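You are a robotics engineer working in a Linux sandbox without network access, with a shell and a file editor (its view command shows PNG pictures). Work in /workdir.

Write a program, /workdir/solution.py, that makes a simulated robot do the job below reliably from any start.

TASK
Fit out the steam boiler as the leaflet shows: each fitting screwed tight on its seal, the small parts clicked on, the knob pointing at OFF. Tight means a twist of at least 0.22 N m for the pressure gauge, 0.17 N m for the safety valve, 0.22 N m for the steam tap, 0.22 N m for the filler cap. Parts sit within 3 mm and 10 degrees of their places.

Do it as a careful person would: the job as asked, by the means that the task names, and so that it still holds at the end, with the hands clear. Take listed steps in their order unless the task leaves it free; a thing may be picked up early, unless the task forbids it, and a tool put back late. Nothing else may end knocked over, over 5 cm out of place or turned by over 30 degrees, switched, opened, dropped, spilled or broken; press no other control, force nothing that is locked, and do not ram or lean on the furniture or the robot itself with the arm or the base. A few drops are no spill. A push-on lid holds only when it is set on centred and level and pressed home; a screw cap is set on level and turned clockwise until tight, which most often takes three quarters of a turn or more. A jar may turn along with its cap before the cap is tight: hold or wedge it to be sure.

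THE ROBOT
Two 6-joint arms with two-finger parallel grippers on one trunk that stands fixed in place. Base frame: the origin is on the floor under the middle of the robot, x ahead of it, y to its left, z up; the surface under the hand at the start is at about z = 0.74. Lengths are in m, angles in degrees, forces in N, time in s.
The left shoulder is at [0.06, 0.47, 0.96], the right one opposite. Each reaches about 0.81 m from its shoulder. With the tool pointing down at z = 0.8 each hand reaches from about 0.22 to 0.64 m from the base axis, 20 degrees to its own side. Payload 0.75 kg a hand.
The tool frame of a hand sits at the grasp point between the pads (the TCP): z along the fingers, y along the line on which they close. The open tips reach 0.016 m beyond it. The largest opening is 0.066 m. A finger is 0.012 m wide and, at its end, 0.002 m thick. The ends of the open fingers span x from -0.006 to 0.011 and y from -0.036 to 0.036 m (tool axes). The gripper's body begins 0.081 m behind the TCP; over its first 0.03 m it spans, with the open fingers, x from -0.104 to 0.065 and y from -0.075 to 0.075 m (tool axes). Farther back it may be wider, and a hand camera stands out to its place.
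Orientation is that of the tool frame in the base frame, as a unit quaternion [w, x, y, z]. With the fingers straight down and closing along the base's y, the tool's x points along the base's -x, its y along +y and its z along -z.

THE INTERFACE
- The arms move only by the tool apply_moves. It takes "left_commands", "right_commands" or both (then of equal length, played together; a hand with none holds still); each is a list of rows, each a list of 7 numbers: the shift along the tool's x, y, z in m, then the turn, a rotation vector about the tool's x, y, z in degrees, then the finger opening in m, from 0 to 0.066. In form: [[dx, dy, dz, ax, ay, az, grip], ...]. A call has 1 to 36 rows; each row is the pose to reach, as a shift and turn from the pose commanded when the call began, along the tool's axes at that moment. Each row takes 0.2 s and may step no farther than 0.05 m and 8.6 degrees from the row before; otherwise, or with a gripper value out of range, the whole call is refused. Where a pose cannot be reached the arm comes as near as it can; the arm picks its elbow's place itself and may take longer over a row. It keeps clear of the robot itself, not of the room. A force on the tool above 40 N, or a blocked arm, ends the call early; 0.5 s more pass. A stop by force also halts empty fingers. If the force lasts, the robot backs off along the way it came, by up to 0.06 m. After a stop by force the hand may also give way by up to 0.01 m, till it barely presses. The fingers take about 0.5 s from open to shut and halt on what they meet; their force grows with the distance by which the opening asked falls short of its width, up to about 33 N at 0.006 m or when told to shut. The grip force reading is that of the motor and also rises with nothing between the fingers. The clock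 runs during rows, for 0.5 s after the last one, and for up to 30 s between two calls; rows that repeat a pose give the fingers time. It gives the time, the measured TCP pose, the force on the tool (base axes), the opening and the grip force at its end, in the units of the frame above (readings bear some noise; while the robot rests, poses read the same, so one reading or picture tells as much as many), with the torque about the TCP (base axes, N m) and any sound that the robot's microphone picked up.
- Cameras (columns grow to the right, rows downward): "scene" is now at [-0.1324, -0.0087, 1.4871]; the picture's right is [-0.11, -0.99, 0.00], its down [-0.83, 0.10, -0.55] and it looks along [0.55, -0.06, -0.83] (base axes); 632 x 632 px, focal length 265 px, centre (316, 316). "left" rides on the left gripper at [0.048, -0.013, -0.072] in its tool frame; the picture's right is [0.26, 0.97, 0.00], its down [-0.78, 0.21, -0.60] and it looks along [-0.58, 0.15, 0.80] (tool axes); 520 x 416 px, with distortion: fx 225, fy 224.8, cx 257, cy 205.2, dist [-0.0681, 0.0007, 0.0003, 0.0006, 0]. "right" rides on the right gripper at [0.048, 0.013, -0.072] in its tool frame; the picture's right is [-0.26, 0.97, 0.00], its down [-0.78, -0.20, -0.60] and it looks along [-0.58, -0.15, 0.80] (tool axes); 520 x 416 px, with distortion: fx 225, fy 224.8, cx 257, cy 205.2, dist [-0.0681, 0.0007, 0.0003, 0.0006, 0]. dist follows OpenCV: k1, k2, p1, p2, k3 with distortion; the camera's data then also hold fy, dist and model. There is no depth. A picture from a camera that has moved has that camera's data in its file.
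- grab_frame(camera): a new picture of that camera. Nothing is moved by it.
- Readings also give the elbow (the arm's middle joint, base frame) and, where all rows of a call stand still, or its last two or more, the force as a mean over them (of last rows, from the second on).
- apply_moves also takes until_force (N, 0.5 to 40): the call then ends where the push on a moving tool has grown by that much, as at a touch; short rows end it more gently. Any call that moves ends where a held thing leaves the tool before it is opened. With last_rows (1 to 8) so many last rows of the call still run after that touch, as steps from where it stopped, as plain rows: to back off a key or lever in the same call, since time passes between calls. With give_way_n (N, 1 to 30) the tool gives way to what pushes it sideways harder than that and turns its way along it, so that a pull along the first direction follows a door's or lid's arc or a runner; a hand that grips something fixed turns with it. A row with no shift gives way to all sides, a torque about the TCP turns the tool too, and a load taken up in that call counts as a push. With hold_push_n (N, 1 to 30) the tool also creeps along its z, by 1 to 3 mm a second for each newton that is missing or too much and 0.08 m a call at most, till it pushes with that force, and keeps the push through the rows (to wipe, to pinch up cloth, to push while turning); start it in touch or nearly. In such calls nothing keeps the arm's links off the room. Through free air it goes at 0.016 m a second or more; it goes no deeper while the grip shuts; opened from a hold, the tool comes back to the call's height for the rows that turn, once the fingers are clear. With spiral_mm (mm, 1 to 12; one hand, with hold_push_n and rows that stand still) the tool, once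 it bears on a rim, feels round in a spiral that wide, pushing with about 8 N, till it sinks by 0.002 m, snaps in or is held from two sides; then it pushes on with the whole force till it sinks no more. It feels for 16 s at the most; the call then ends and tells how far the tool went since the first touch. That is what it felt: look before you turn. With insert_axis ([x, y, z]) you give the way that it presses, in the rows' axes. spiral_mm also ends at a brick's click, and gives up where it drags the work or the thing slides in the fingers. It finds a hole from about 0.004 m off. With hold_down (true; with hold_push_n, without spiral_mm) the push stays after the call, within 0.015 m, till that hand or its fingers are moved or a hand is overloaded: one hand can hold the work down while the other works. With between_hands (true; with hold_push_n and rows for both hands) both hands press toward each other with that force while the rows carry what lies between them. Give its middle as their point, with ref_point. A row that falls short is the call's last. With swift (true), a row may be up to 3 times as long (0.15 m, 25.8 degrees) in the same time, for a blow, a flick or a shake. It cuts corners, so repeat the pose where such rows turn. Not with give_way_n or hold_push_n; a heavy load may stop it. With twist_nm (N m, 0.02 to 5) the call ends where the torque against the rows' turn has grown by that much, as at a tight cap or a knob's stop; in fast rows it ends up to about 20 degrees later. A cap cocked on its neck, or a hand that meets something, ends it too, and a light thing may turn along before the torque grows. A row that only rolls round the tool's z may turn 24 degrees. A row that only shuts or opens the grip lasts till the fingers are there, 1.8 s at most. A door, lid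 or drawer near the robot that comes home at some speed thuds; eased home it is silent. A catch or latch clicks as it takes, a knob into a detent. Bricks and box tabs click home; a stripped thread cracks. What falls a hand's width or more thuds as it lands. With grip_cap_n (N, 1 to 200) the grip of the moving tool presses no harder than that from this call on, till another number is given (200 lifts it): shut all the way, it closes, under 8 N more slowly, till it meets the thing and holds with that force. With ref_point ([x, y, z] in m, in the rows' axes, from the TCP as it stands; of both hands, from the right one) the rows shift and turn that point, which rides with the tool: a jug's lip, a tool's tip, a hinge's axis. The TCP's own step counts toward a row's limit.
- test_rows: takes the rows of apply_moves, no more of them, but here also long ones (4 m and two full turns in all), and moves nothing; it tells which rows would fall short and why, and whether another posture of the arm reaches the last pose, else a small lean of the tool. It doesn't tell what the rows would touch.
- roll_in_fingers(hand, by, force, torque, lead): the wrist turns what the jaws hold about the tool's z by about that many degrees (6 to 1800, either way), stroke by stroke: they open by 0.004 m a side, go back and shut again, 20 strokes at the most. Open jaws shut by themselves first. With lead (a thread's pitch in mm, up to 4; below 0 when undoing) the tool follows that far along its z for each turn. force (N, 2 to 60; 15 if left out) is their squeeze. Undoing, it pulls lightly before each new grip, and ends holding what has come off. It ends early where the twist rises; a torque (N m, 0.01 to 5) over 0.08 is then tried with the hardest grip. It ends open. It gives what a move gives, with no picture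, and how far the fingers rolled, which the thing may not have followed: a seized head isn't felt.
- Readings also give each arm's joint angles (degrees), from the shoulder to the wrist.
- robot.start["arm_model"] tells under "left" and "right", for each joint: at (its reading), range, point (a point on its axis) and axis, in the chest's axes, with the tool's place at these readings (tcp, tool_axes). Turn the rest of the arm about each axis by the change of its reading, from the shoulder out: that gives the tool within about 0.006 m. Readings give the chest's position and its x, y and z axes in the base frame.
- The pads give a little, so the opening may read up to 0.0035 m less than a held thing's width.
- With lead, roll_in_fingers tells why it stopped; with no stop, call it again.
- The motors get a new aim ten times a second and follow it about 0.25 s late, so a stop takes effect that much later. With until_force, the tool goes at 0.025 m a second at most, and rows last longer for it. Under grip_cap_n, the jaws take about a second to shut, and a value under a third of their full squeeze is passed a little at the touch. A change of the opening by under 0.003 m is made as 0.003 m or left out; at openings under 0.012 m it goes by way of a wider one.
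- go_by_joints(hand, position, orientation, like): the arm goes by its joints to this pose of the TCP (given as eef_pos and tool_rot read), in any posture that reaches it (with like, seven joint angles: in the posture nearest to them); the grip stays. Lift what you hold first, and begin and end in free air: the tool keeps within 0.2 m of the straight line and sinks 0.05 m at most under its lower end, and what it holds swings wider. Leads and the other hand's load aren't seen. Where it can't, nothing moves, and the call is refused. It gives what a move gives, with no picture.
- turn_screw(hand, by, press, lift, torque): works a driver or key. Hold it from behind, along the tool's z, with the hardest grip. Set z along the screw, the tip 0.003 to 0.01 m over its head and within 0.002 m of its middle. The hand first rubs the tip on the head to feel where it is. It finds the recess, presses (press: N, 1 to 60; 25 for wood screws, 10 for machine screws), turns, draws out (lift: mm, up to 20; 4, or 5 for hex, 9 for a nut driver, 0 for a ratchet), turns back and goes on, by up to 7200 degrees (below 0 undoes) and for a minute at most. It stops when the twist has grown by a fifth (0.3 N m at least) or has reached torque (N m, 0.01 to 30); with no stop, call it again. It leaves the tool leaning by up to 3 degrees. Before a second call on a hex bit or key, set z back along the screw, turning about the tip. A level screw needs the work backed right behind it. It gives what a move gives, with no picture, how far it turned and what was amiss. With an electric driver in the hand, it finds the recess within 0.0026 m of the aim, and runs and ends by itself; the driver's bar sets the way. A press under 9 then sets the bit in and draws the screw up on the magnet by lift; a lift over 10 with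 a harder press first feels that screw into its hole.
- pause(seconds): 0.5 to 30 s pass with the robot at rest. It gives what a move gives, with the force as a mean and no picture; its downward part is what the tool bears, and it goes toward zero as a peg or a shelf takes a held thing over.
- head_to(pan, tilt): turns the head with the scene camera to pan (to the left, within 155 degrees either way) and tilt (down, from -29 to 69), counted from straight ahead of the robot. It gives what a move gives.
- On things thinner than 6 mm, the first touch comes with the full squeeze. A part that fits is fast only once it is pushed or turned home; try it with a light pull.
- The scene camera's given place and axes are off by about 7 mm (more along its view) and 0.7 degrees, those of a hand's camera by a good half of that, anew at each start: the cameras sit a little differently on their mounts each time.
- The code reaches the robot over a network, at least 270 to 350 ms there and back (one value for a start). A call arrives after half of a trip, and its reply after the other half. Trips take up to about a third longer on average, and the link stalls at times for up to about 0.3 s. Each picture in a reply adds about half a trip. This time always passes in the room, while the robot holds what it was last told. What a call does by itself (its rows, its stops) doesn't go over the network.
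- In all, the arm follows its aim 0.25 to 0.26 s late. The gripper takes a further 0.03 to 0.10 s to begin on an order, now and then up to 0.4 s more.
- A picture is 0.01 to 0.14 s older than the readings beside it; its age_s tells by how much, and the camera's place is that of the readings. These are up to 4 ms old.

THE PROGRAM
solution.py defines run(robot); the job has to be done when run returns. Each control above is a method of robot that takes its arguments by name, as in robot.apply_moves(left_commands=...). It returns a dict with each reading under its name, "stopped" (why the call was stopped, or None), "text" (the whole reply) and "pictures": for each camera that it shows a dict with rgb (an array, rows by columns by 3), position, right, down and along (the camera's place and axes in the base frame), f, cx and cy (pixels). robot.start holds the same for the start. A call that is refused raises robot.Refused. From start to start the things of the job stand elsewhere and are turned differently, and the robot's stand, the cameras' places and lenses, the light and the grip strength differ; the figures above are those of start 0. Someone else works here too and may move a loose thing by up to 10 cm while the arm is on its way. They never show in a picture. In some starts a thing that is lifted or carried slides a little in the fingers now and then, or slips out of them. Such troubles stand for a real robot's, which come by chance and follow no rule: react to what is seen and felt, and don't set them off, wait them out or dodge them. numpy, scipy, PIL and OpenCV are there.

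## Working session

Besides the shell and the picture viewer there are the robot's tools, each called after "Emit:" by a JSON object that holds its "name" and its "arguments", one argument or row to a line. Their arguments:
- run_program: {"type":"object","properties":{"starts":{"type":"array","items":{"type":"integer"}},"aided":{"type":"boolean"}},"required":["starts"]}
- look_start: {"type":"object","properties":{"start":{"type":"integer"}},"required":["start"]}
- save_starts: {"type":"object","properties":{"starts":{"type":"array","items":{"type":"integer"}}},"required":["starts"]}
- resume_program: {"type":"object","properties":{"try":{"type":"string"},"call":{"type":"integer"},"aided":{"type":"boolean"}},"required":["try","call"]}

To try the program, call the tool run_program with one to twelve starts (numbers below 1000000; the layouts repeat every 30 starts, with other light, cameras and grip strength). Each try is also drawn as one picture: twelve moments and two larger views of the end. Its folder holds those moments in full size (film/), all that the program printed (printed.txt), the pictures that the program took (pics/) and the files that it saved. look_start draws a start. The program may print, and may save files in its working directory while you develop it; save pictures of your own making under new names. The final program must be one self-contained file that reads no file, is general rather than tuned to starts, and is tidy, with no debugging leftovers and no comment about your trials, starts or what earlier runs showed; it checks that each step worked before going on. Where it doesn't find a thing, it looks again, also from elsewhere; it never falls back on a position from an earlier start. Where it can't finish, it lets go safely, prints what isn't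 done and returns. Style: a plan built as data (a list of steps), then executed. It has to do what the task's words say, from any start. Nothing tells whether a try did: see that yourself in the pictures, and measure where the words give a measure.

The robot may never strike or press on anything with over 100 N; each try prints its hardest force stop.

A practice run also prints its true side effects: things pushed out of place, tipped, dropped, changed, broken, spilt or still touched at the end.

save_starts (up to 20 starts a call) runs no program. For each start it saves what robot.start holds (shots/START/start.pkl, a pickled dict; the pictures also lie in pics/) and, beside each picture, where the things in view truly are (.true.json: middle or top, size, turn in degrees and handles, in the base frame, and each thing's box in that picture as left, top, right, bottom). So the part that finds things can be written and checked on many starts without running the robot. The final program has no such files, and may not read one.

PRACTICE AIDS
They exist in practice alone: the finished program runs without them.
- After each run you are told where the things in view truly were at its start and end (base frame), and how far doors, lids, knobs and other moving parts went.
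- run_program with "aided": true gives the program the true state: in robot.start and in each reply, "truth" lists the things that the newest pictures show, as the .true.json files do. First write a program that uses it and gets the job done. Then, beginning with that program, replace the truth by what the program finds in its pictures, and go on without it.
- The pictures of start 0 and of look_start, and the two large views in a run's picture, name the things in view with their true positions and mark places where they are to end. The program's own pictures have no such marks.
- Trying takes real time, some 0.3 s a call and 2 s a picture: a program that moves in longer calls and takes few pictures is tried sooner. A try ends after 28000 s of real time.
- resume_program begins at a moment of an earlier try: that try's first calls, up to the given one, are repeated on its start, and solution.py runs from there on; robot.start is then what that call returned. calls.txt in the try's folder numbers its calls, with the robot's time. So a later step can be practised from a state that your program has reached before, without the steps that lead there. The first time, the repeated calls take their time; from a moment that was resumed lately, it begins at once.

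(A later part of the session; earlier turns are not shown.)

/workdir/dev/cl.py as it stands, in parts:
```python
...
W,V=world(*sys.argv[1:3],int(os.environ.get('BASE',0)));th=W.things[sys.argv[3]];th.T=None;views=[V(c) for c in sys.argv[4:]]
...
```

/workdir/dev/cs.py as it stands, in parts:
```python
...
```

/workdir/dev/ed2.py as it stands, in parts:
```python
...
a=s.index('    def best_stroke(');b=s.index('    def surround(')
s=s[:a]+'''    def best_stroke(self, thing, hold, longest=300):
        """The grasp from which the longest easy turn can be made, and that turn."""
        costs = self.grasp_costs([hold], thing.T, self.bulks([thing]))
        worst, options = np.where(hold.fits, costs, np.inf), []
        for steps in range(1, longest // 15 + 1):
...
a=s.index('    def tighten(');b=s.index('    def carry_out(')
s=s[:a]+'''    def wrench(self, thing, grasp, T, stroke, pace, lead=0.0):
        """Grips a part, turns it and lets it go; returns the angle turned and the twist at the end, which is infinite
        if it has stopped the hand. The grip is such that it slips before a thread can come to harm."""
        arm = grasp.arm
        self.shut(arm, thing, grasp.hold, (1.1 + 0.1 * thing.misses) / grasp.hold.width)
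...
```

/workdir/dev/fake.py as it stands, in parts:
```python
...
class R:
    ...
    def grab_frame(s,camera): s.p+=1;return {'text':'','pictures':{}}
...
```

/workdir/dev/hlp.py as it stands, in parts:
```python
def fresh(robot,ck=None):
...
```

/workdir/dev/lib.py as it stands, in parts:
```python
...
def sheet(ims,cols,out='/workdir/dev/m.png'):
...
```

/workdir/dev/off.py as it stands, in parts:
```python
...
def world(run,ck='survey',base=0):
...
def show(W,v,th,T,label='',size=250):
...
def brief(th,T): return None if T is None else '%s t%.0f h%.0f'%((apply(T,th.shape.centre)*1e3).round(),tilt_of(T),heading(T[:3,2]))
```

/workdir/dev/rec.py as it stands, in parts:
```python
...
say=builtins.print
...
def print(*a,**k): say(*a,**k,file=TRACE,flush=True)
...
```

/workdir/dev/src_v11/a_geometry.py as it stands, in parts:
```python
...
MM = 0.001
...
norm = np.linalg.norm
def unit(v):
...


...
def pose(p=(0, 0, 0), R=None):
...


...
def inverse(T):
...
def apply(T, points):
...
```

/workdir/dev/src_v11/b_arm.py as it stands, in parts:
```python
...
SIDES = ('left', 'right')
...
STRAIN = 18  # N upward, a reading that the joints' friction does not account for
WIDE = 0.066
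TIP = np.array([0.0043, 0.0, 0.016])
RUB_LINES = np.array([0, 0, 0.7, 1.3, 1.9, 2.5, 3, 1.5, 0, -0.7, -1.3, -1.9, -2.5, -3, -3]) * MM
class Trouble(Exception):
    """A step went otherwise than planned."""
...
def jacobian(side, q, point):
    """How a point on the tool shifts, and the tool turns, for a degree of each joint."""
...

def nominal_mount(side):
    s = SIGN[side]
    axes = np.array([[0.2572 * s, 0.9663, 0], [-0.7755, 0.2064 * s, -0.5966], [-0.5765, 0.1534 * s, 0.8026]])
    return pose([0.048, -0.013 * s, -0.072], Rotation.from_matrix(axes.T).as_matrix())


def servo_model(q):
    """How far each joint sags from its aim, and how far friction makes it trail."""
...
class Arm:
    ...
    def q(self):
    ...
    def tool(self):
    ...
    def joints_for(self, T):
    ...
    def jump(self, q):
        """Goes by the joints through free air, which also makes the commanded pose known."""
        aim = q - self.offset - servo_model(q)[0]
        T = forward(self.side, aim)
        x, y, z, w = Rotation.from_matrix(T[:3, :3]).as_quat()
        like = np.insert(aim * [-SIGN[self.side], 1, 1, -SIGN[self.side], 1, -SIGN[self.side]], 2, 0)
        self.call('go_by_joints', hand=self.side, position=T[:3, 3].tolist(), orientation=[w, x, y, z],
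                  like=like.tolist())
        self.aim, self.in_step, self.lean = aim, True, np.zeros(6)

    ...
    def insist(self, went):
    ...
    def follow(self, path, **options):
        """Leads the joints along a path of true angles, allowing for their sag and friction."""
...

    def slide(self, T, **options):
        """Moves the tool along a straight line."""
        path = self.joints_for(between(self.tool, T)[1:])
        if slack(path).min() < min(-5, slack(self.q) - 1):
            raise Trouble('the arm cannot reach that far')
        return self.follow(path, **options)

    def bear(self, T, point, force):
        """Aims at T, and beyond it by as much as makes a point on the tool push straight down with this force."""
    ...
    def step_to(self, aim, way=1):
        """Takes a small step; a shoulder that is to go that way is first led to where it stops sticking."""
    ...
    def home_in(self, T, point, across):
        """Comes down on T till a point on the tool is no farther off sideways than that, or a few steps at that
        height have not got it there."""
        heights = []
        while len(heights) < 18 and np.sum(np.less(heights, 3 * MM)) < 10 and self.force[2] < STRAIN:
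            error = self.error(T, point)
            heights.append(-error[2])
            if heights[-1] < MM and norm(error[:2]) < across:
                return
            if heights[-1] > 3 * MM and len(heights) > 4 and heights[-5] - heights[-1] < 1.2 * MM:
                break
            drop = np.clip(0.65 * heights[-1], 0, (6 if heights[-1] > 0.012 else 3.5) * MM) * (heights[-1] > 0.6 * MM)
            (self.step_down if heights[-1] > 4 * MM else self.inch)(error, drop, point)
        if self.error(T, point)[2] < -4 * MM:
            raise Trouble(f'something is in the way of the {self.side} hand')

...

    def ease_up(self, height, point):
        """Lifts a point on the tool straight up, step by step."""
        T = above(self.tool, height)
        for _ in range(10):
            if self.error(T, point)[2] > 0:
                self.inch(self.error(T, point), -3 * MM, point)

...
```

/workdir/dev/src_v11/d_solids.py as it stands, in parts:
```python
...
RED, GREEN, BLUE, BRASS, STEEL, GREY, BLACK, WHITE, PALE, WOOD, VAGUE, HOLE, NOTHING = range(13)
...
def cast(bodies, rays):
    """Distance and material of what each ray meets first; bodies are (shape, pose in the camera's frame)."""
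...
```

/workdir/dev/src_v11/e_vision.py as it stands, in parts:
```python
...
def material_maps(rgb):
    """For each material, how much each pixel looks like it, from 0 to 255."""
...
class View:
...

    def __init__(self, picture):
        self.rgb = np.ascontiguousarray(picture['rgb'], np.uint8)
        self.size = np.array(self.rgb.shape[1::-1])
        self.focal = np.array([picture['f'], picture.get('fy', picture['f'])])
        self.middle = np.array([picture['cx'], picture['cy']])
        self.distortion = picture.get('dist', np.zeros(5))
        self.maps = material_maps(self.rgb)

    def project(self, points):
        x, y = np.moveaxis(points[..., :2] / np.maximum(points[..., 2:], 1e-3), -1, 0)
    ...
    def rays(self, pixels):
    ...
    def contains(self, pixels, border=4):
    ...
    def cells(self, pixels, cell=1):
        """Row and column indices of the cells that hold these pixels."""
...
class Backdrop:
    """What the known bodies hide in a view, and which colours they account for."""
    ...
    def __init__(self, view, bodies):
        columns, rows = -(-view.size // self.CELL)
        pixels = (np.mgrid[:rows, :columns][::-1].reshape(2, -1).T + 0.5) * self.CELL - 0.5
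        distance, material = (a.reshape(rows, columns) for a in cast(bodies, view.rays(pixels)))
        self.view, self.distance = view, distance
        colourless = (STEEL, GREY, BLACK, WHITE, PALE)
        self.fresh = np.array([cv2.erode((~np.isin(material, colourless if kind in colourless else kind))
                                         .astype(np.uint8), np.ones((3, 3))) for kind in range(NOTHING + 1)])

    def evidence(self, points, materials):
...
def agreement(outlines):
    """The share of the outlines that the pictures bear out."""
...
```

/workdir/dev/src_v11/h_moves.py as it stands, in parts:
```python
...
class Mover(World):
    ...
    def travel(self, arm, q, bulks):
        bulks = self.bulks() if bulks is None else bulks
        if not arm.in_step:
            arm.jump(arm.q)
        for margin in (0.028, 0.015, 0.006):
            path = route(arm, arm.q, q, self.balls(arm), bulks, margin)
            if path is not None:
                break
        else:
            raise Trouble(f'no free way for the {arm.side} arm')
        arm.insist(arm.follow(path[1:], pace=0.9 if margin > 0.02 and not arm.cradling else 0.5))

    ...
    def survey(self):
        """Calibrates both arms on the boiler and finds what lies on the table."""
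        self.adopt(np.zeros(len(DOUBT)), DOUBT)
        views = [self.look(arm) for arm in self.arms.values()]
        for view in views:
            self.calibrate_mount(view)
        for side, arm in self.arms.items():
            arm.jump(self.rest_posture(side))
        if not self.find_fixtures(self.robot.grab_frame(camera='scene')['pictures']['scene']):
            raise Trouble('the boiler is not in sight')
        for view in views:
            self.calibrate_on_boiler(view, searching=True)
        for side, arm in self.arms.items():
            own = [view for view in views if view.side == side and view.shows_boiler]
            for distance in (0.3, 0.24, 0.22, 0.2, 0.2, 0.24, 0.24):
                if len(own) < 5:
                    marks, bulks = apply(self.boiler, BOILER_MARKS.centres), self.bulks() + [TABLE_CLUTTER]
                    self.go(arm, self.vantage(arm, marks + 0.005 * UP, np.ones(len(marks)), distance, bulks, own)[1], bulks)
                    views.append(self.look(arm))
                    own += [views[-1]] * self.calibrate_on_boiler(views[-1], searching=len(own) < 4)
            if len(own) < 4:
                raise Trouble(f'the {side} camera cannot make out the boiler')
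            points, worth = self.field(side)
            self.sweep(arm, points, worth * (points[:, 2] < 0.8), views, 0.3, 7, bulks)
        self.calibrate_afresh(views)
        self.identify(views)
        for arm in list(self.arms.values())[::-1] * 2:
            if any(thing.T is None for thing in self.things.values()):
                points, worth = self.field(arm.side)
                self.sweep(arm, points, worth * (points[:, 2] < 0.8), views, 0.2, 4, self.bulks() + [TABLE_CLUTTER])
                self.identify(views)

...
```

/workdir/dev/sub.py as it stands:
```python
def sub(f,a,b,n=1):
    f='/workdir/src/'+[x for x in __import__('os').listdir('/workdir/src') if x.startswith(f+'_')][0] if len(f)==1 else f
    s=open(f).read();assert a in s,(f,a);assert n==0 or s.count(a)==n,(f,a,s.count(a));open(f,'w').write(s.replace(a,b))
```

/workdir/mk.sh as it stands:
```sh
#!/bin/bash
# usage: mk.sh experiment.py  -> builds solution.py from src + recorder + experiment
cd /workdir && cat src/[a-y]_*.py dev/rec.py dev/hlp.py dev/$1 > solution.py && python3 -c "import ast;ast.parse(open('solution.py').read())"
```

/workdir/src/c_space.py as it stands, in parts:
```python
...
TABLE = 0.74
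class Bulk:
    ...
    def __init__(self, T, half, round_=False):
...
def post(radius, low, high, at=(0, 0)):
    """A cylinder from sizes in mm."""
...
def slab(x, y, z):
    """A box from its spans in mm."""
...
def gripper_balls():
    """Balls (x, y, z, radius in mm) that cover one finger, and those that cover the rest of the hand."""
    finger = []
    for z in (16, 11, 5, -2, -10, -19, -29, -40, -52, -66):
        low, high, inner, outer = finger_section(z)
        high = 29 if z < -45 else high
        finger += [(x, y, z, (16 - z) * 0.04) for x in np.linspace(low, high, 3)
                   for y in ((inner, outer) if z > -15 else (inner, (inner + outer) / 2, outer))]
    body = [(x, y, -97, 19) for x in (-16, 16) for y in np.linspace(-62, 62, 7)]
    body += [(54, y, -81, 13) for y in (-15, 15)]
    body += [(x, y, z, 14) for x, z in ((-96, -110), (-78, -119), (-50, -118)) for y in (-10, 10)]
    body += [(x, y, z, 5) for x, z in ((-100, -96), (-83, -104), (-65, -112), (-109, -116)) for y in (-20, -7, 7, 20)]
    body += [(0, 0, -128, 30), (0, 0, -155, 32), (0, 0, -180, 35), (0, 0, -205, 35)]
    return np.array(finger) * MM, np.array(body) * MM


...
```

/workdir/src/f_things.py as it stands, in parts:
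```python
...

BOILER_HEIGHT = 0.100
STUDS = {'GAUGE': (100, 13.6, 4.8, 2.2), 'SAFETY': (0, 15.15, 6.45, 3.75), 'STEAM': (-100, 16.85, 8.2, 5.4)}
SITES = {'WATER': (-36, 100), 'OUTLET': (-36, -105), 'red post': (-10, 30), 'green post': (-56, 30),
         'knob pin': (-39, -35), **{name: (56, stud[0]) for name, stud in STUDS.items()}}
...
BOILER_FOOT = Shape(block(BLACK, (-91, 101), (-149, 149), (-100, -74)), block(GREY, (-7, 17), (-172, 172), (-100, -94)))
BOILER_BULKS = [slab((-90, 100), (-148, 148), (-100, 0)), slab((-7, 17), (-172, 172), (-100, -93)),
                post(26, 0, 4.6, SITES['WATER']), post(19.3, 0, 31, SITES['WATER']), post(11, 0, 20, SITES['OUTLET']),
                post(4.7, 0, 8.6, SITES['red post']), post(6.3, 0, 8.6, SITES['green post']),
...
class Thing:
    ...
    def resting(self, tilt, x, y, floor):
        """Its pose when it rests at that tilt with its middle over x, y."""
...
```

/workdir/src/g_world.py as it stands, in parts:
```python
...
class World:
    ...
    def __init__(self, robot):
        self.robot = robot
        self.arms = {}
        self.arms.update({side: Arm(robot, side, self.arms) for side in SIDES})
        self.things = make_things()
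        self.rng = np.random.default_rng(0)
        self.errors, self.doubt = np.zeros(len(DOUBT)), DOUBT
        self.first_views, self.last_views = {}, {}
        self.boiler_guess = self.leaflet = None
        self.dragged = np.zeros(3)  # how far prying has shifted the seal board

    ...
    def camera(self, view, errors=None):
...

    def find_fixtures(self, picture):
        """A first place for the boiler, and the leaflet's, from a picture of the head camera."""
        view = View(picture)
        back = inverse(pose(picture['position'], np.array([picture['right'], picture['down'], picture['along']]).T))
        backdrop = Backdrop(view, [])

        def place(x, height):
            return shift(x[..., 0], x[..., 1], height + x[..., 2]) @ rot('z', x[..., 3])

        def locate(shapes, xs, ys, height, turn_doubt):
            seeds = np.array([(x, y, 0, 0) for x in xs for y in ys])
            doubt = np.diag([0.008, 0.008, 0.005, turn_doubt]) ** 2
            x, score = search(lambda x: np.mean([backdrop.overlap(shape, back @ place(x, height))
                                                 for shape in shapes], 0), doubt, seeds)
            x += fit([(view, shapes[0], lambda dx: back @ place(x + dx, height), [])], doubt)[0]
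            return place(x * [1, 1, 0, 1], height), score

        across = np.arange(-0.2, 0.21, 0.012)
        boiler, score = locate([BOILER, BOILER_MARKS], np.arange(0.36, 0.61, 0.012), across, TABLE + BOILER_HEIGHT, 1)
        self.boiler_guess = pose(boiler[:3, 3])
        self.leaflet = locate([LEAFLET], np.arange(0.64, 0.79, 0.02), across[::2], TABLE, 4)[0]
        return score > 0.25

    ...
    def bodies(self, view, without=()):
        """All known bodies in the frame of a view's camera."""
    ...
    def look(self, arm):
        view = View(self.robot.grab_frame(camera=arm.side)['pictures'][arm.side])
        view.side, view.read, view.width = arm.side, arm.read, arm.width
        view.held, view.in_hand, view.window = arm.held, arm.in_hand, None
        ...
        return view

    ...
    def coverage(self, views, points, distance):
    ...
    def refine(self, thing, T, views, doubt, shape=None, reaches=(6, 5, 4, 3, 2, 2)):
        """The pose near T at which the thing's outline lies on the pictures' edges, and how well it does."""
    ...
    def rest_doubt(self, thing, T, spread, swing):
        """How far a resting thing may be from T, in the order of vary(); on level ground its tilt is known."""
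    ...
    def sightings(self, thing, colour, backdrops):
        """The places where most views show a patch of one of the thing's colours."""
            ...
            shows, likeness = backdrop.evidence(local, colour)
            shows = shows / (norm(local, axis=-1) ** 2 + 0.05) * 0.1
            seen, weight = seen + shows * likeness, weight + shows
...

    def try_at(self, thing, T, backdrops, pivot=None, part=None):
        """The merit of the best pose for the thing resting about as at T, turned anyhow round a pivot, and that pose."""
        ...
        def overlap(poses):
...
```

View /tmp/m.png

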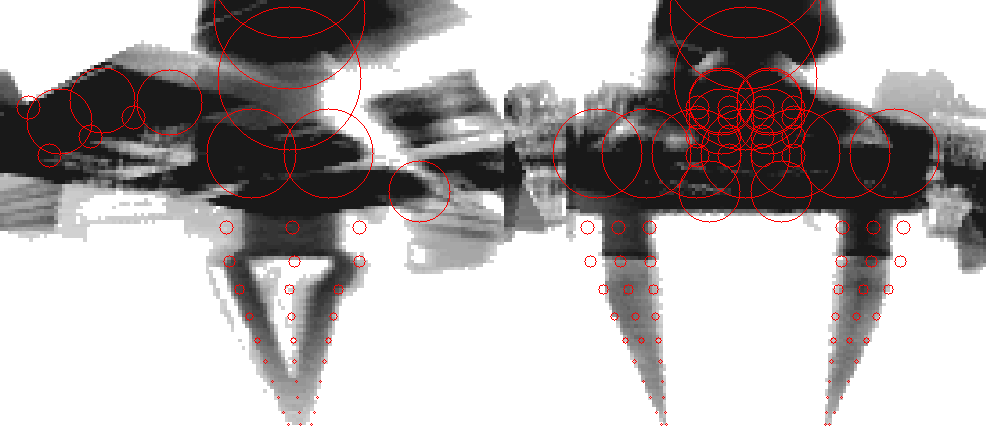

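```bash
cd /workdir/dev; for r in 072_start69 079_start69 081_start69 083_start63 086_start84; do echo "# $r"; grep -B2 -m1 "^!! .*force on the tool" ../runs/$r/trace.txt | cut -c1-150; c=$(grep -m1 "^!! .*force on the tool" ../runs/$r/trace.txt | cut -d' ' -f2); python3 cs.py $r $((c-2))-$c | cut -c1-110; done
```

```text
# 072_start69
 take green seal c265 left hold 1 lean 45 [0.695, 0.273, 0.754] y-58.0 t90
green seal, try 2: the green seal is not where it was
!! 278 stopped in row 3 (left hand): the force on the tool passed its limit at 40 N (the readings
276 ap l 6 p [682. 349. 874.] q [ -4.  60.  31. -25.  78.  75.] F [-19.   0.  -2.] w65.6/66.0 g0 
277 pic left
278 ap l 6 p [672. 360. 882.] q [ -3.  56.  36. -24.  78.  79.] F [-34.   2.  -1.] w65.6/66.0 g0 in row 3 (lef
# 079_start69
   sight c106 [-0.4  0.9 -0.4  0.2  0.5] [0.71, 0.7] [0.453, 0.156, 0.872] y151.0 t0
  seat c109 [-0.4  0.7 29.1] tilt 1.0 head 165 [0.453, 0.156, 0.872] y151.0 t1
!! 136 stopped in row 2 (left hand): the force on the tool passed its limit at 40 N (the readings
134 ap l 1 p [457. 155. 875.] q [-39.  35.  73.   1.  71. -37.] F [ 8. -6. 19.] w44.2/43.9 g0 
135 ap l 1 p [457. 155. 872.] q [-39.  35.  73.   1.  71. -37.] F [ 8. -6. 18.] w44.2/43.9 g0 
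136 ap l 2 p [456. 155. 866.] q [-39.  36.  74.   1.  71. -37.] F [-0.  0.  3.] w43.9/43.9 g0 in row 2 (left h
# 081_start69
!! 22 stopped in row 3 (left hand): the force on the tool passed its limit at 40 N (the readings
20 ap l 9 p [646. 533. 930.] q [  12.   53.   31.  -19.   92. -126.] F [-27.  -7.  -5.] w66.0/66.0 g0 
21 pic left
22 ap l 23 p [638. 532. 935.] q [  12.   50.   37.  -19.   90. -119.] F [-18.  -4.  -1.] w66.0/66.0 g0 in row 
# 083_start63
  held c1006 w48.3 g31 [0.78] [0.  0.1 0.6 0.8 3.1 0. ] [0.674, -0.438, 0.791] y-82.0 t1
   sight c1017 [-0.1  1.2 14.3  0.5  0.4] [0.49] [0.544, 0.054, 0.893] y-15.0 t4
!! 1031 stopped in row 2 (right hand): the force on the tool passed its limit at 40 N (the reading
1029 pic right
1030 ap r 2 p [535.  50. 930.] q [  52.   55.   36.  -20.   52. -151.] F [-3. -4. -8.] w48.3/0.0 g31 
1031 ap r 2 p [534.  51. 929.] q [  52.   54.   37.  -20.   50. -151.] F [-16. -21.  -5.] w48.3/0.0 g31 in row
# 086_start84
  shove steam tap c113 t290 [606.  77. 751.] tilt 98 [0.609, 0.08, 0.751] y142.0 t95 4.7 left rake way 90 h15
  sink c122 n6 [ 0.1  1.2 -1.6 -0.1 -0.6] w27.3 F7 [0.609, 0.08, 0.751] y142.0 t95 
!! 123 stopped in row 19 (left hand): the force on the tool passed its limit at 40 N (the reading
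121 ap l 2 p [628.  67. 815.] q [-34.  63.  39.  -5.  46. -54.] F [ 8. -4.  4.] w27.3/0.0 g33 
122 ap l 2 p [628.  69. 813.] q [-34.  63.  39.  -4.  46. -54.] F [ 5. -3.  3.] w27.3/0.0 g33 
123 ap l 36 p [628.  72. 810.] q [-34.  63.  40.  -5.  46. -54.] F [-6.  5. -1.] w27.3/0.0 g33 in row 19 (left
```

```bash
cd /workdir; cat > dev/e31.py <<'E'
def main(robot):
    W=fresh(robot,'086_start60:survey');a=W.arms['left'];a.grip=0
    def st(t): say(t,a.q.round(1),(a.tool[:3,3]*1e3).round(1),a.force.round(),a.stop[:60],robot.time)
    st('start');T=a.tool;a.jump(a.q);st('sync')
    for k in range(2):
        a.jump(a.joints_for(pose([-.01,.035,0.01])@T));st('jump in')
        a.jump(a.joints_for(pose([0,0,0.01])@T));st('jump out')
    for pace in(.9,.3,.1):
        a.slide(pose([-.01,.035,0.01])@T,pace=pace);st('slide %s'%pace)
        a.jump(a.joints_for(pose([0,0,0.01])@T));st('jump out')
    for opt in(dict(give_way_n=30),dict(until_force=40)):
        a.slide(pose([-.01,.035,0.01])@T,pace=.1,**opt);st('slide %s'%opt)
        a.jump(a.joints_for(pose([0,0,0.01])@T));st('jump out')
E
./mk.sh e31.py
```

```text
(no output)
```

Emit:
{"name": "resume_program", "arguments": {
  "try": "086_start60",
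  "call": 126,
  "aided": true
}}

```text
start 60: the program ran to its end; ended at 315 s after 15 calls; force stops 4, the hardest at 40 N; side effects: boiler safety is still touched; picture: runs/088_start60/film.png
truly, at the start (base frame, m): blue seal middle [0.454, 0.379, 0.764], turned -118.0 degrees; red seal middle [0.421, 0.317, 0.764], turned -118.0 degrees; green seal middle [0.52, 0.344, 0.764], turned -118.0 degrees; black seal middle [0.488, 0.282, 0.764], turned -118.0 degrees; strainer middle [0.291, 0.23, 0.759], turned 105.0 degrees; pressure gauge middle [0.568, -0.437, 0.762], turned 49.0 degrees; safety valve middle [0.642, -0.298, 0.753], turned 118.0 degrees; steam tap middle [0.306, -0.402, 0.751], turned 27.0 degrees; filler cap middle [0.57, -0.311, 0.773], turned 96.0 degrees; red handwheel middle [0.374, -0.261, 0.748], turned -95.0 degrees; green lamp lens middle [0.317, -0.007, 0.748], turned -40.0 degrees; heat knob middle [0.69, -0.182, 0.75], turned -176.0 degrees; blue outlet stopper middle [0.388, -0.466, 0.75], turned -123.0 degrees; stopper stand middle [0.305, -0.205, 0.75], turned -90.0 degrees; seal board middle [0.473, 0.329, 0.754], turned -118.0 degrees; fitting board middle [0.5, -0.305, 0.75], turned -90.0 degrees
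truly, at the end (base frame, m): blue seal middle [0.454, 0.379, 0.764], turned -118.0 degrees; red seal middle [0.421, 0.317, 0.764], turned -118.0 degrees; black seal middle [0.488, 0.282, 0.764], turned -118.0 degrees; strainer middle [0.291, 0.23, 0.759], turned 105.0 degrees; pressure gauge middle [0.568, -0.437, 0.762], turned 49.0 degrees; safety valve middle [0.609, 0.027, 0.804], turned -173.0 degrees; steam tap middle [0.306, -0.402, 0.751], turned 27.0 degrees; filler cap middle [0.57, -0.311, 0.773], turned 96.0 degrees; red handwheel middle [0.374, -0.261, 0.748], turned -95.0 degrees; green lamp lens middle [0.317, -0.007, 0.748], turned -40.0 degrees; heat knob middle [0.69, -0.182, 0.75], turned -176.0 degrees; blue outlet stopper middle [0.388, -0.466, 0.75], turned -123.0 degrees; leaflet middle [0.787, 0.07, 0.873], turned -85.0 degrees; seal board middle [0.473, 0.329, 0.754], turned -118.0 degrees; fitting board middle [0.5, -0.305, 0.75], turned -90.0 degrees; stopper stand middle [0.305, -0.205, 0.75], turned -90.0 degrees
start [-40.4  65.4  33.4  10.8  51.  -59.4] [608.1  40.8 816.1] [-13.  11.   3.]  290.8
sync [-40.4  65.5  32.8  10.7  51.4 -59.3] [608.7  40.4 818.4] [ 5. -4. -1.]  292.6
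jump in [-38.6  55.9  52.8  11.2  42.3 -59.1] [595.1  75.7 811.8] [ 25. -20.  -6.]  294.0
jump out [-40.3  63.3  33.2  10.6  52.3 -59.1] [610.6  41.5 840.2] [-28.  22.  -0.]  295.4
jump in [-38.5  55.7  53.   10.8  41.9 -58.8] [595.5  75.7 812.2] [ 25. -20.  -7.]  296.8
jump out [-40.3  63.   33.9  10.8  51.7 -59.1] [610.4  41.5 840.1] [-26.  24.  -0.]  298.2
slide 0.9 [-38.5  55.4  52.8  11.1  42.2 -59.1] [596.8  75.4 817.4] [ 26. -20.  -6.]  299.7
jump out [-40.3  63.2  33.5  10.7  52.  -59.2] [610.7  41.6 839.6] [-27.  22.   0.]  301.1
slide 0.3 [-40.1  62.2  37.5  10.7  50.2 -59.1] [606.3  47.5 827.1] [-25.  22.   0.] stopped in row 5 (left hand): the force on the tool passed i 302.9
jump out [-40.3  63.5  32.9  10.6  52.4 -59.1] [610.6  40.9 839.4] [-27.  23.   0.]  303.9
slide 0.1 [-40.2  63.2  35.8  10.6  51.  -59. ] [606.5  45.3 825.2] [-25.  20.  -1.] stopped in row 9 (left hand): the force on the tool passed i 306.4
jump out [-40.3  63.3  33.6  10.8  51.8 -59.1] [610.5  40.9 838.6] [-26.  24.   1.]  307.5
slide {'give_way_n': 30} [-40.2  62.7  37.   10.7  50.2 -59. ] [606.   46.  824.8] [-23.  20.  -1.] stopped in row 9 (left hand): the force on the tool passed i 309.9
jump out [-40.3  63.5  33.   10.7  52.2 -59.1] [610.7  40.8 839.4] [-27.  23.  -0.]  311.0
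slide {'until_force': 40} [-40.2  63.4  36.2  10.6  50.7 -59.1] [605.8  45.6 821.1] [ 2. -2. -1.] stopped in row 8 (left hand): the force on the tool passed i 313.4
jump out [-40.3  63.5  32.9  10.7  52.4 -59.1] [610.3  40.9 839.2] [-27.  22.   0.]  314.5
```

```bash
cd /workdir/dev; cat cl.py; cat > t97.py <<'E'
from off import *
run,name=sys.argv[1],'pressure gauge';W,V=world(run);th=W.things[name];th.T=None;W.things['safety valve'].T=None
vs=[V(c) for c in sys.argv[3:]];vs=list({v.call:v for v in vs}.values());xy=eval(sys.argv[2]);T=th.resting(0,*xy,TABLE);ims=[]
bs=[Backdrop(v,W.bodies(v)) for v in vs];print(W.sightings(th,PALE,bs))
for v,b in zip(vs,bs):
    cov=W.coverage([v],apply(T,th.middle)[None],.2)[0]
    if cov>.2:
        m,F=W.try_at(th,T,[b]);G,o=W.refine(th,T,[v],W.rest_doubt(th,T,.005,4));print(v.call,v.side,'cov %.2f'%cov,'ovl %.2f'%b.overlap(th.shape,(inverse(W.camera(v))@G)[None])[0],'agree %.2f'%agreement(o),brief(th,G),'| %.2f'%m,brief(th,F));ims.append(show(W,v,th,G,str(v.call),200))
print(W.try_at(th,T,bs)[0]);sheet(ims[:5],5,'/tmp/m.png')
E
python3 t97.py 086_start78 "(.702,-.166)" $(seq 115 140); python3 t97.py 086_start64 "(.688,.11)" $(seq 194 215)
```

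```text
"""cl.py RUN CK NAME call... -> claim replayed on these pictures"""
from off import *
W,V=world(*sys.argv[1:3],int(os.environ.get('BASE',0)));th=W.things[sys.argv[3]];th.T=None;views=[V(c) for c in sys.argv[4:]]
old=W.try_at
def t(thing,T,b,*p):
    r=old(thing,T,b,*p)
    if r[0]>float(os.environ.get('M',.15)): print(brief(th,T),'-> %.2f'%r[0],brief(th,r[1]))
    return r
W.try_at=t;B=[Backdrop(v,W.bodies(v)) for v in views]
for c in th.clues: print(c,(W.sightings(th,c,B)*1e3).round().tolist())
m,T=W.claim(th,B);print('best %.2f'%m,brief(th,T),[{k:v.truth[TN(th.name)][k] for k in('centre','tilt','yaw')} for v in views if TN(th.name) in v.truth][:1])
if T is not None: sheet([show(W,v,th,T,'c%d'%v.call) for v in views[:4]],min(4,len(views)),'/tmp/m.png')
[[ 0.56 -0.1 ]
 [ 0.76  0.17]
 [ 0.69 -0.17]
 [ 0.46  0.02]]
115 right cov 0.71 ovl -0.05 agree 0.25 [ 701. -168.  763.] t0 h-102 | 0.14 [ 701. -176.  763.] t0 h-121
117 right cov 0.34 ovl 0.09 agree 0.33 [ 700. -167.  761.] t0 h-13 | 0.37 [ 700. -167.  763.] t0 h-149
119 right cov 0.85 ovl 0.09 agree 0.38 [ 700. -165.  763.] t0 h-64 | 0.40 [ 699. -165.  763.] t0 h-130
123 right cov 0.61 ovl 0.30 agree 0.38 [ 702. -166.  762.] t0 h18 | 0.40 [ 697. -166.  763.] t0 h84
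127 right cov 0.29 ovl -0.03 agree 0.22 [ 700. -167.  762.] t0 h-140 | 0.18 [ 692. -149.  763.] t0 h-93
129 right cov 0.22 ovl -0.11 agree 0.42 [ 700. -166.  762.] t0 h-93 | 0.00 None
131 right cov 0.21 ovl 0.00 agree 0.23 [ 702. -166.  763.] t0 h-117 | 0.13 [ 703. -141.  763.] t0 h17
133 right cov 0.41 ovl -0.00 agree 0.29 [ 701. -165.  763.] t0 h-178 | 0.20 [ 700. -166.  763.] t0 h-156
0.2698535609873729
[[0.69 0.1 ]
 [0.73 0.33]
 [0.63 0.17]
 [0.83 0.35]]
194 left cov 1.00 ovl 0.23 agree 0.35 [688. 110. 761.] t0 h5 | 0.35 [682. 112. 763.] t0 h-51
197 left cov 0.82 ovl 0.71 agree 0.34 [689. 108. 764.] t0 h172 | 0.58 [689. 109. 763.] t0 h-73
199 left cov 0.77 ovl -0.12 agree 0.29 [689. 110. 763.] t0 h-176 | 0.00 None
201 left cov 0.86 ovl -0.08 agree 0.20 [687. 109. 763.] t0 h113 | 0.00 None
203 left cov 0.47 ovl 0.33 agree 0.45 [688. 109. 764.] t0 h104 | 0.53 [687. 109. 763.] t0 h126
205 left cov 0.78 ovl 0.37 agree 0.26 [688. 109. 763.] t0 h96 | 0.37 [688. 108. 763.] t0 h-138
0.2491058986099601
```

```bash
cd /workdir/dev; cat > t98.py <<'E'
from off import *
seen=set();rows=[]
for f in sorted(glob.glob('/workdir/runs/0[6-8]*/ck_survey.pkl'))[::-1]:
    run=f.split('/')[-2];s=run.split('start')[1]
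    if s in seen: continue
    try: W,V=world(run)
    except Exception as e: continue
    seen.add(s);out=[]
    for side in SIDES:
        cs=[W.cnt[p[0]] for p in W.P if p[1]==side and 0<W.cnt[p[0]]<50][:5];B=[];F=[]
        for c in cs:
            v=V(c);px=np.mgrid[8:512:8,8:408:8].reshape(2,-1).T.astype(float);d,m=cast(W.bodies(v),v.rays(px));col=v.rgb[v.cells(px)].astype(float)
            B.append(col[(m==GREY)&(apply(W.camera(v),v.rays(px)*np.minimum(d,9)[:,None])[:,2]>.838)]);F.append(col[(m==BLACK)&(d<.1)])
        b=np.median(np.vstack(B),0);fi=np.vstack(F[:1]).mean(0);rows.append([b[0]/b[2],b[1]/np.sqrt(b[0]*b[2]),b[1],fi[0]/fi[2],fi[1]/np.sqrt(fi[0]*fi[2]),int(s)])
    if len(seen)>=30: break
rows=np.array(rows);print(np.quantile(rows[:,:5],[0,.1,.5,.9,1],axis=0));print(np.corrcoef(rows[:,0],rows[:,3])[0,1],np.corrcoef(rows[:,1],rows[:,4])[0,1]);print(rows[np.argsort(rows[:,0])[[0,1,2,-3,-2,-1]]])
E
python3 t98.py
```

```text
[[  0.93   0.98 111.     0.86   0.99]
 [  1.02   0.98 143.     0.95   1.  ]
 [  1.11   1.   158.     1.09   1.02]
 [  1.19   1.01 182.8    1.25   1.04]
 [  1.33   1.03 210.     1.56   1.05]]
0.8795000887422812 0.8173599721303498
[[  0.93   0.98 190.     0.89   0.99  66.  ]
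 [  0.93   0.99 143.     0.89   1.03  66.  ]
 [  0.98   0.98 160.     0.86   1.02  72.  ]
 [  1.22   1.02 172.     1.35   1.02  79.  ]
 [  1.22   1.   183.     1.23   1.02  79.  ]
 [  1.33   0.99 157.     1.56   1.01  76.  ]]
```

```bash
cd /workdir/dev; sed -n '/def match/,/^def fit/p' ../src/e_vision.py; python3 - <<'E'
s=open('t98.py').read()
s=s.replace("fi[0]/fi[2],","tint(V(cs[0]).rgb),").replace("seen=set()","""def tint(rgb):
    r,g,b=cv2.resize(rgb,(64,64),interpolation=cv2.INTER_AREA).reshape(-1,3).T+1.0
    grey=(np.abs(np.log(g*g/r/b))<0.1)&(np.abs(np.log(r/b/1.1))<0.35)&(g>80)&(g<235)
    return np.median((r/b)[grey])
seen=set()""")
open('t98.py','w').write(s)
E
python3 t98.py
```

```text
    def match(self, view, tangent, side, inner, outer, reach):
        pixels = view.project(self.points)
        along = unit(view.project(self.points + 1e-4 * tangent) - pixels)
        across = along[:, ::-1] * [1, -1]
        across *= np.sign(((view.project(self.points + 0.02 * side) - pixels) * across).sum(1))[:, None]
        steps = np.arange(-reach - 2, reach + 2.01, 0.5)
        line = pixels[:, None] + steps[:, None] * across[:, None]
        tones = sum(cv2.remap(view.rgb, (line + k * along[:, None]).astype(np.float32), None, cv2.INTER_CUBIC,
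                              borderMode=cv2.BORDER_REPLICATE) / 765 for k in (-0.8, 0, 0.8)) @ TONES.T
        slope = norm(tones[:, 2:] - tones[:, :-2], axis=2)
        before, here, after = slope[:, 2:-4], slope[:, 3:-3], slope[:, 4:-2]
        fall = [maps[:, :-8] - maps[:, 8:] for maps in (view.likeness(m[:, None], line) for m in (inner, outer))]
        contrast = np.clip(np.maximum(fall[0], 0.5 * (fall[0] - fall[1])) + 0.5 * (inner == VAGUE)[:, None], 0, 1)
        merit = here / (here + 0.08) * (0.4 + 0.6 * contrast) * np.exp(-0.5 * (steps[4:-4] / (0.8 * reach)) ** 2)
        merit *= (here >= before) & (here > after)
        best = np.arange(self.count), merit.argmax(1)
        a, b, c = before[best], here[best], after[best]
        self.offset = steps[4:-4][best[1]] + 0.25 * np.clip((a - c) / (a - 2 * b + c - 1e-9), -2, 2)
        self.weight = (merit[best] > 0) * b ** 2 / (b ** 2 + 0.04 ** 2) * (0.4 + 0.6 * contrast[best])
        moves = [np.broadcast_to(axis, self.points.shape) for axis in np.eye(3)]
        moves += [np.radians(np.cross(axis, self.points)) for axis in np.eye(3)]
        self.rates = np.stack([((view.project(self.points + 1e-6 * move) - pixels) * across).sum(1) * 1e6
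                               for move in moves], 1)

    @property
    def support(self):
        """How many points of the outline lie on an edge of the right colours."""
        return (self.weight * np.exp(-(self.offset / 1.2) ** 2)).sum() if self.count else 0.0


VIEW_DOUBT = np.diag([0.15 * MM] * 3 + [0.07] * 3) ** 2


def fit(targets, covariance, x=None, reaches=(6, 5, 4, 3, 2, 2)):
[[  0.93   0.98 111.     1.     0.99]
 [  1.02   0.98 143.     1.06   1.  ]
 [  1.11   1.   158.     1.14   1.02]
 [  1.19   1.01 182.8    1.21   1.04]
 [  1.33   1.03 210.     1.42   1.05]]
0.3749120671021526 0.8173599721303498
[[  0.93   0.98 190.     1.42   0.99  66.  ]
 [  0.93   0.99 143.     1.24   1.03  66.  ]
 [  0.98   0.98 160.     1.03   1.02  72.  ]
 [  1.22   1.02 172.     1.24   1.02  79.  ]
 [  1.22   1.   183.     1.21   1.02  79.  ]
 [  1.33   0.99 157.     1.37   1.01  76.  ]]
```

```bash
cd /workdir/dev; python3 - <<'E'
from sub import sub
# colour cast
sub('e','''    def __init__(self, picture):
        self.rgb = np.ascontiguousarray(picture['rgb'], np.uint8)
        self.size = np.array(self.rgb.shape[1::-1])''','''    def __init__(self, picture, tint=1.0):
        self.raw = np.asarray(picture['rgb'])
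        self.size = np.array(self.raw.shape[1::-1])''')
sub('e','''        self.maps = material_maps(self.rgb)

    def project''','''        self.balance(tint)

    def balance(self, tint):
        """Takes out a colour cast, given as its ratio of red to blue."""
        self.rgb = np.clip(self.raw * tint ** np.array([-0.5, 0, 0.5]), 0, 255).astype(np.uint8, order='C')
        self.maps = material_maps(self.rgb)

    def project''')
sub('e','''                                         .astype(np.uint8), np.ones((3, 3))) for kind in range(NOTHING + 1)])
''','''                                         .astype(np.float32), np.ones((3, 3))) for kind in range(NOTHING + 1)])
        self.fresh[PALE, material == WHITE] = 0.7  # a dial may stand in front of the leaflet
''')
sub('g',"shows = shows / (norm(local, axis=-1) ** 2 + 0.05) * 0.1","shows = (shows == 1) / (norm(local, axis=-1) ** 2 + 0.05) * 0.1")
sub('g',"        self.first_views, self.last_views = {}, {}\n","        self.first_views, self.last_views, self.tints = {}, {}, dict.fromkeys(SIDES, 1.0)\n")
sub('g',"['pictures'][arm.side])\n","['pictures'][arm.side], self.tints[arm.side])\n")
sub('g','''    def find_fixtures(self, picture):''','''    def calibrate_colours(self, views):
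        """Takes a camera's colour cast from the boiler's grey top in its views."""
        top, colours = apply(self.boiler, np.mgrid[-0.08:0.09:0.01, -0.14:0.14:0.01, :1].reshape(3, -1).T), []
        for view in views:
            rays = unit(apply(inverse(self.camera(view)), top))
            pixels = view.project(rays)
            colours.append(view.raw[view.cells(pixels[view.contains(pixels) & (cast(self.bodies(view), rays)[1] == GREY)])])
        red, _, blue = np.median(np.vstack(colours), 0)
        self.tints[views[0].side] = np.clip(red / blue / BOILER_TINT, 0.75, 1.33)
        for view in views:
            view.balance(self.tints[view.side])

    def find_fixtures(self, picture):''')
sub('f',"BOILER_HEIGHT = 0.100\n","BOILER_HEIGHT = 0.100\nBOILER_TINT = 1.1  # red over blue\n")
sub('g',"return score > 0.25","return score > 0.05")
sub('h','''        if not self.find_fixtures(self.robot.grab_frame(camera='scene')['pictures']['scene']):
            raise Trouble('the boiler is not in sight')''','''        for pan in (0, 25, -25, 0):
            if self.find_fixtures(self.robot.grab_frame(camera='scene')['pictures']['scene']):
                break
            self.robot.head_to(pan=pan, tilt=50)
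        else:
            raise Trouble('the boiler is not in sight')''')
sub('h','''cannot make out the boiler')
''','''cannot make out the boiler')
            self.calibrate_colours(own)
''')
# shapes
sub('c','''        high = 29 if z < -45 else high
''','''        low, high, outer = (-21, 21, 28) if z < -60 else (low, 28, 28) if z < -45 else (low, high, outer)
''')
sub('f','''BOILER_BULKS = [slab((-90, 100), (-148, 148), (-100, 0)), slab((-7, 17), (-172, 172), (-100, -93)),
                post(26''','''BOILER_BULKS = [slab((-88, 98), (-146, 146), (-100, 0)), slab((-91, 101), (-149, 149), (-100, -74)),
                slab((-7, 17), (-172, 172), (-100, -93)),
                post(26''')
# the arm at full stretch
sub('b',"WIDE = 0.066\n","STRETCHED = 43  # an elbow angle below which its friction reads as a force that may stop a slow move\nWIDE = 0.066\n")
sub('b','''def nominal_mount(side):''','''def stiff_step(side, q, point, move):
    """The joint step that shifts a point on the tool while the elbow stays still."""
    return np.linalg.pinv(jacobian(side, q, point)[:3] * [1, 1, 0, 1, 1, 0]) @ move


def nominal_mount(side):''')
sub('b',"self.aim, self.in_step, self.lean = aim, True, np.zeros(6)","self.aim, self.in_step, self.lean = aim, not self.stop, np.zeros(6)")
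sub('b','''    def slide(self, T, **options):''','''    def glide(self, path, pace):
        """Follows a path through free air; a stretched arm that is stopped is got on by one short, quick move."""
        if self.follow(path, pace=pace):
            return True
        if self.q[2] > STRETCHED or 'force' not in self.stop:
            return False
        path = path[min(np.abs(path - self.q).sum(1).argmin() + 8, len(path) - 1):]
        self.jump(path[0] + 0.85 * servo_model(path[0])[1] * np.sign(path[0] - self.q))
        return self.in_step and self.follow(path, pace=pace)

    def slide(self, T, pace):''')
sub('b',"        return self.follow(path, **options)\n\n    def bear","        return self.glide(path, pace)\n\n    def bear")
sub('h',"arm.insist(arm.follow(path[1:], pace=0.9 if","arm.insist(arm.glide(path[1:], pace=0.9 if")
sub('b',"(self.step_down if heights[-1] > 4 * MM else self.inch)","(self.step_down if heights[-1] > 4 * MM and self.q[2] > STRETCHED else self.inch)")
sub('b','''    def ease_up(self''','''    def creep(self, goal, point):
        """Leads a point on the tool toward a goal in small steps, with the elbow still."""
        for _ in range(int(norm(goal - apply(self.tool, point)) / (5 * MM)) + 3):
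            error = goal - apply(self.tool, point)
            if norm(error) > 2.5 * MM:
                move = error / max(1, norm(error) / (6 * MM))
                move[2] = np.clip(0.7 * error[2], -8 * MM, 8 * MM) * (abs(error[2]) > 1.5 * MM)
                step = stiff_step(self.side, self.q, point, move)
                self.step_to(self.aim + step, np.sign(step[1]) * (abs(step[1]) > 0.08))

    def ease_up(self''')
E
grep -n "arm.slide\|\.slide(" ../src/*.py | grep -v "self.slide(arm"
```

```text
../src/j_hands.py:29:        arm.insist(arm.slide(T, pace=pace))
../src/j_hands.py:266:            if low and not arm.slide(arm.tool_at(lifted(arm, arm.q, HOVER)), pace=0.12):
```

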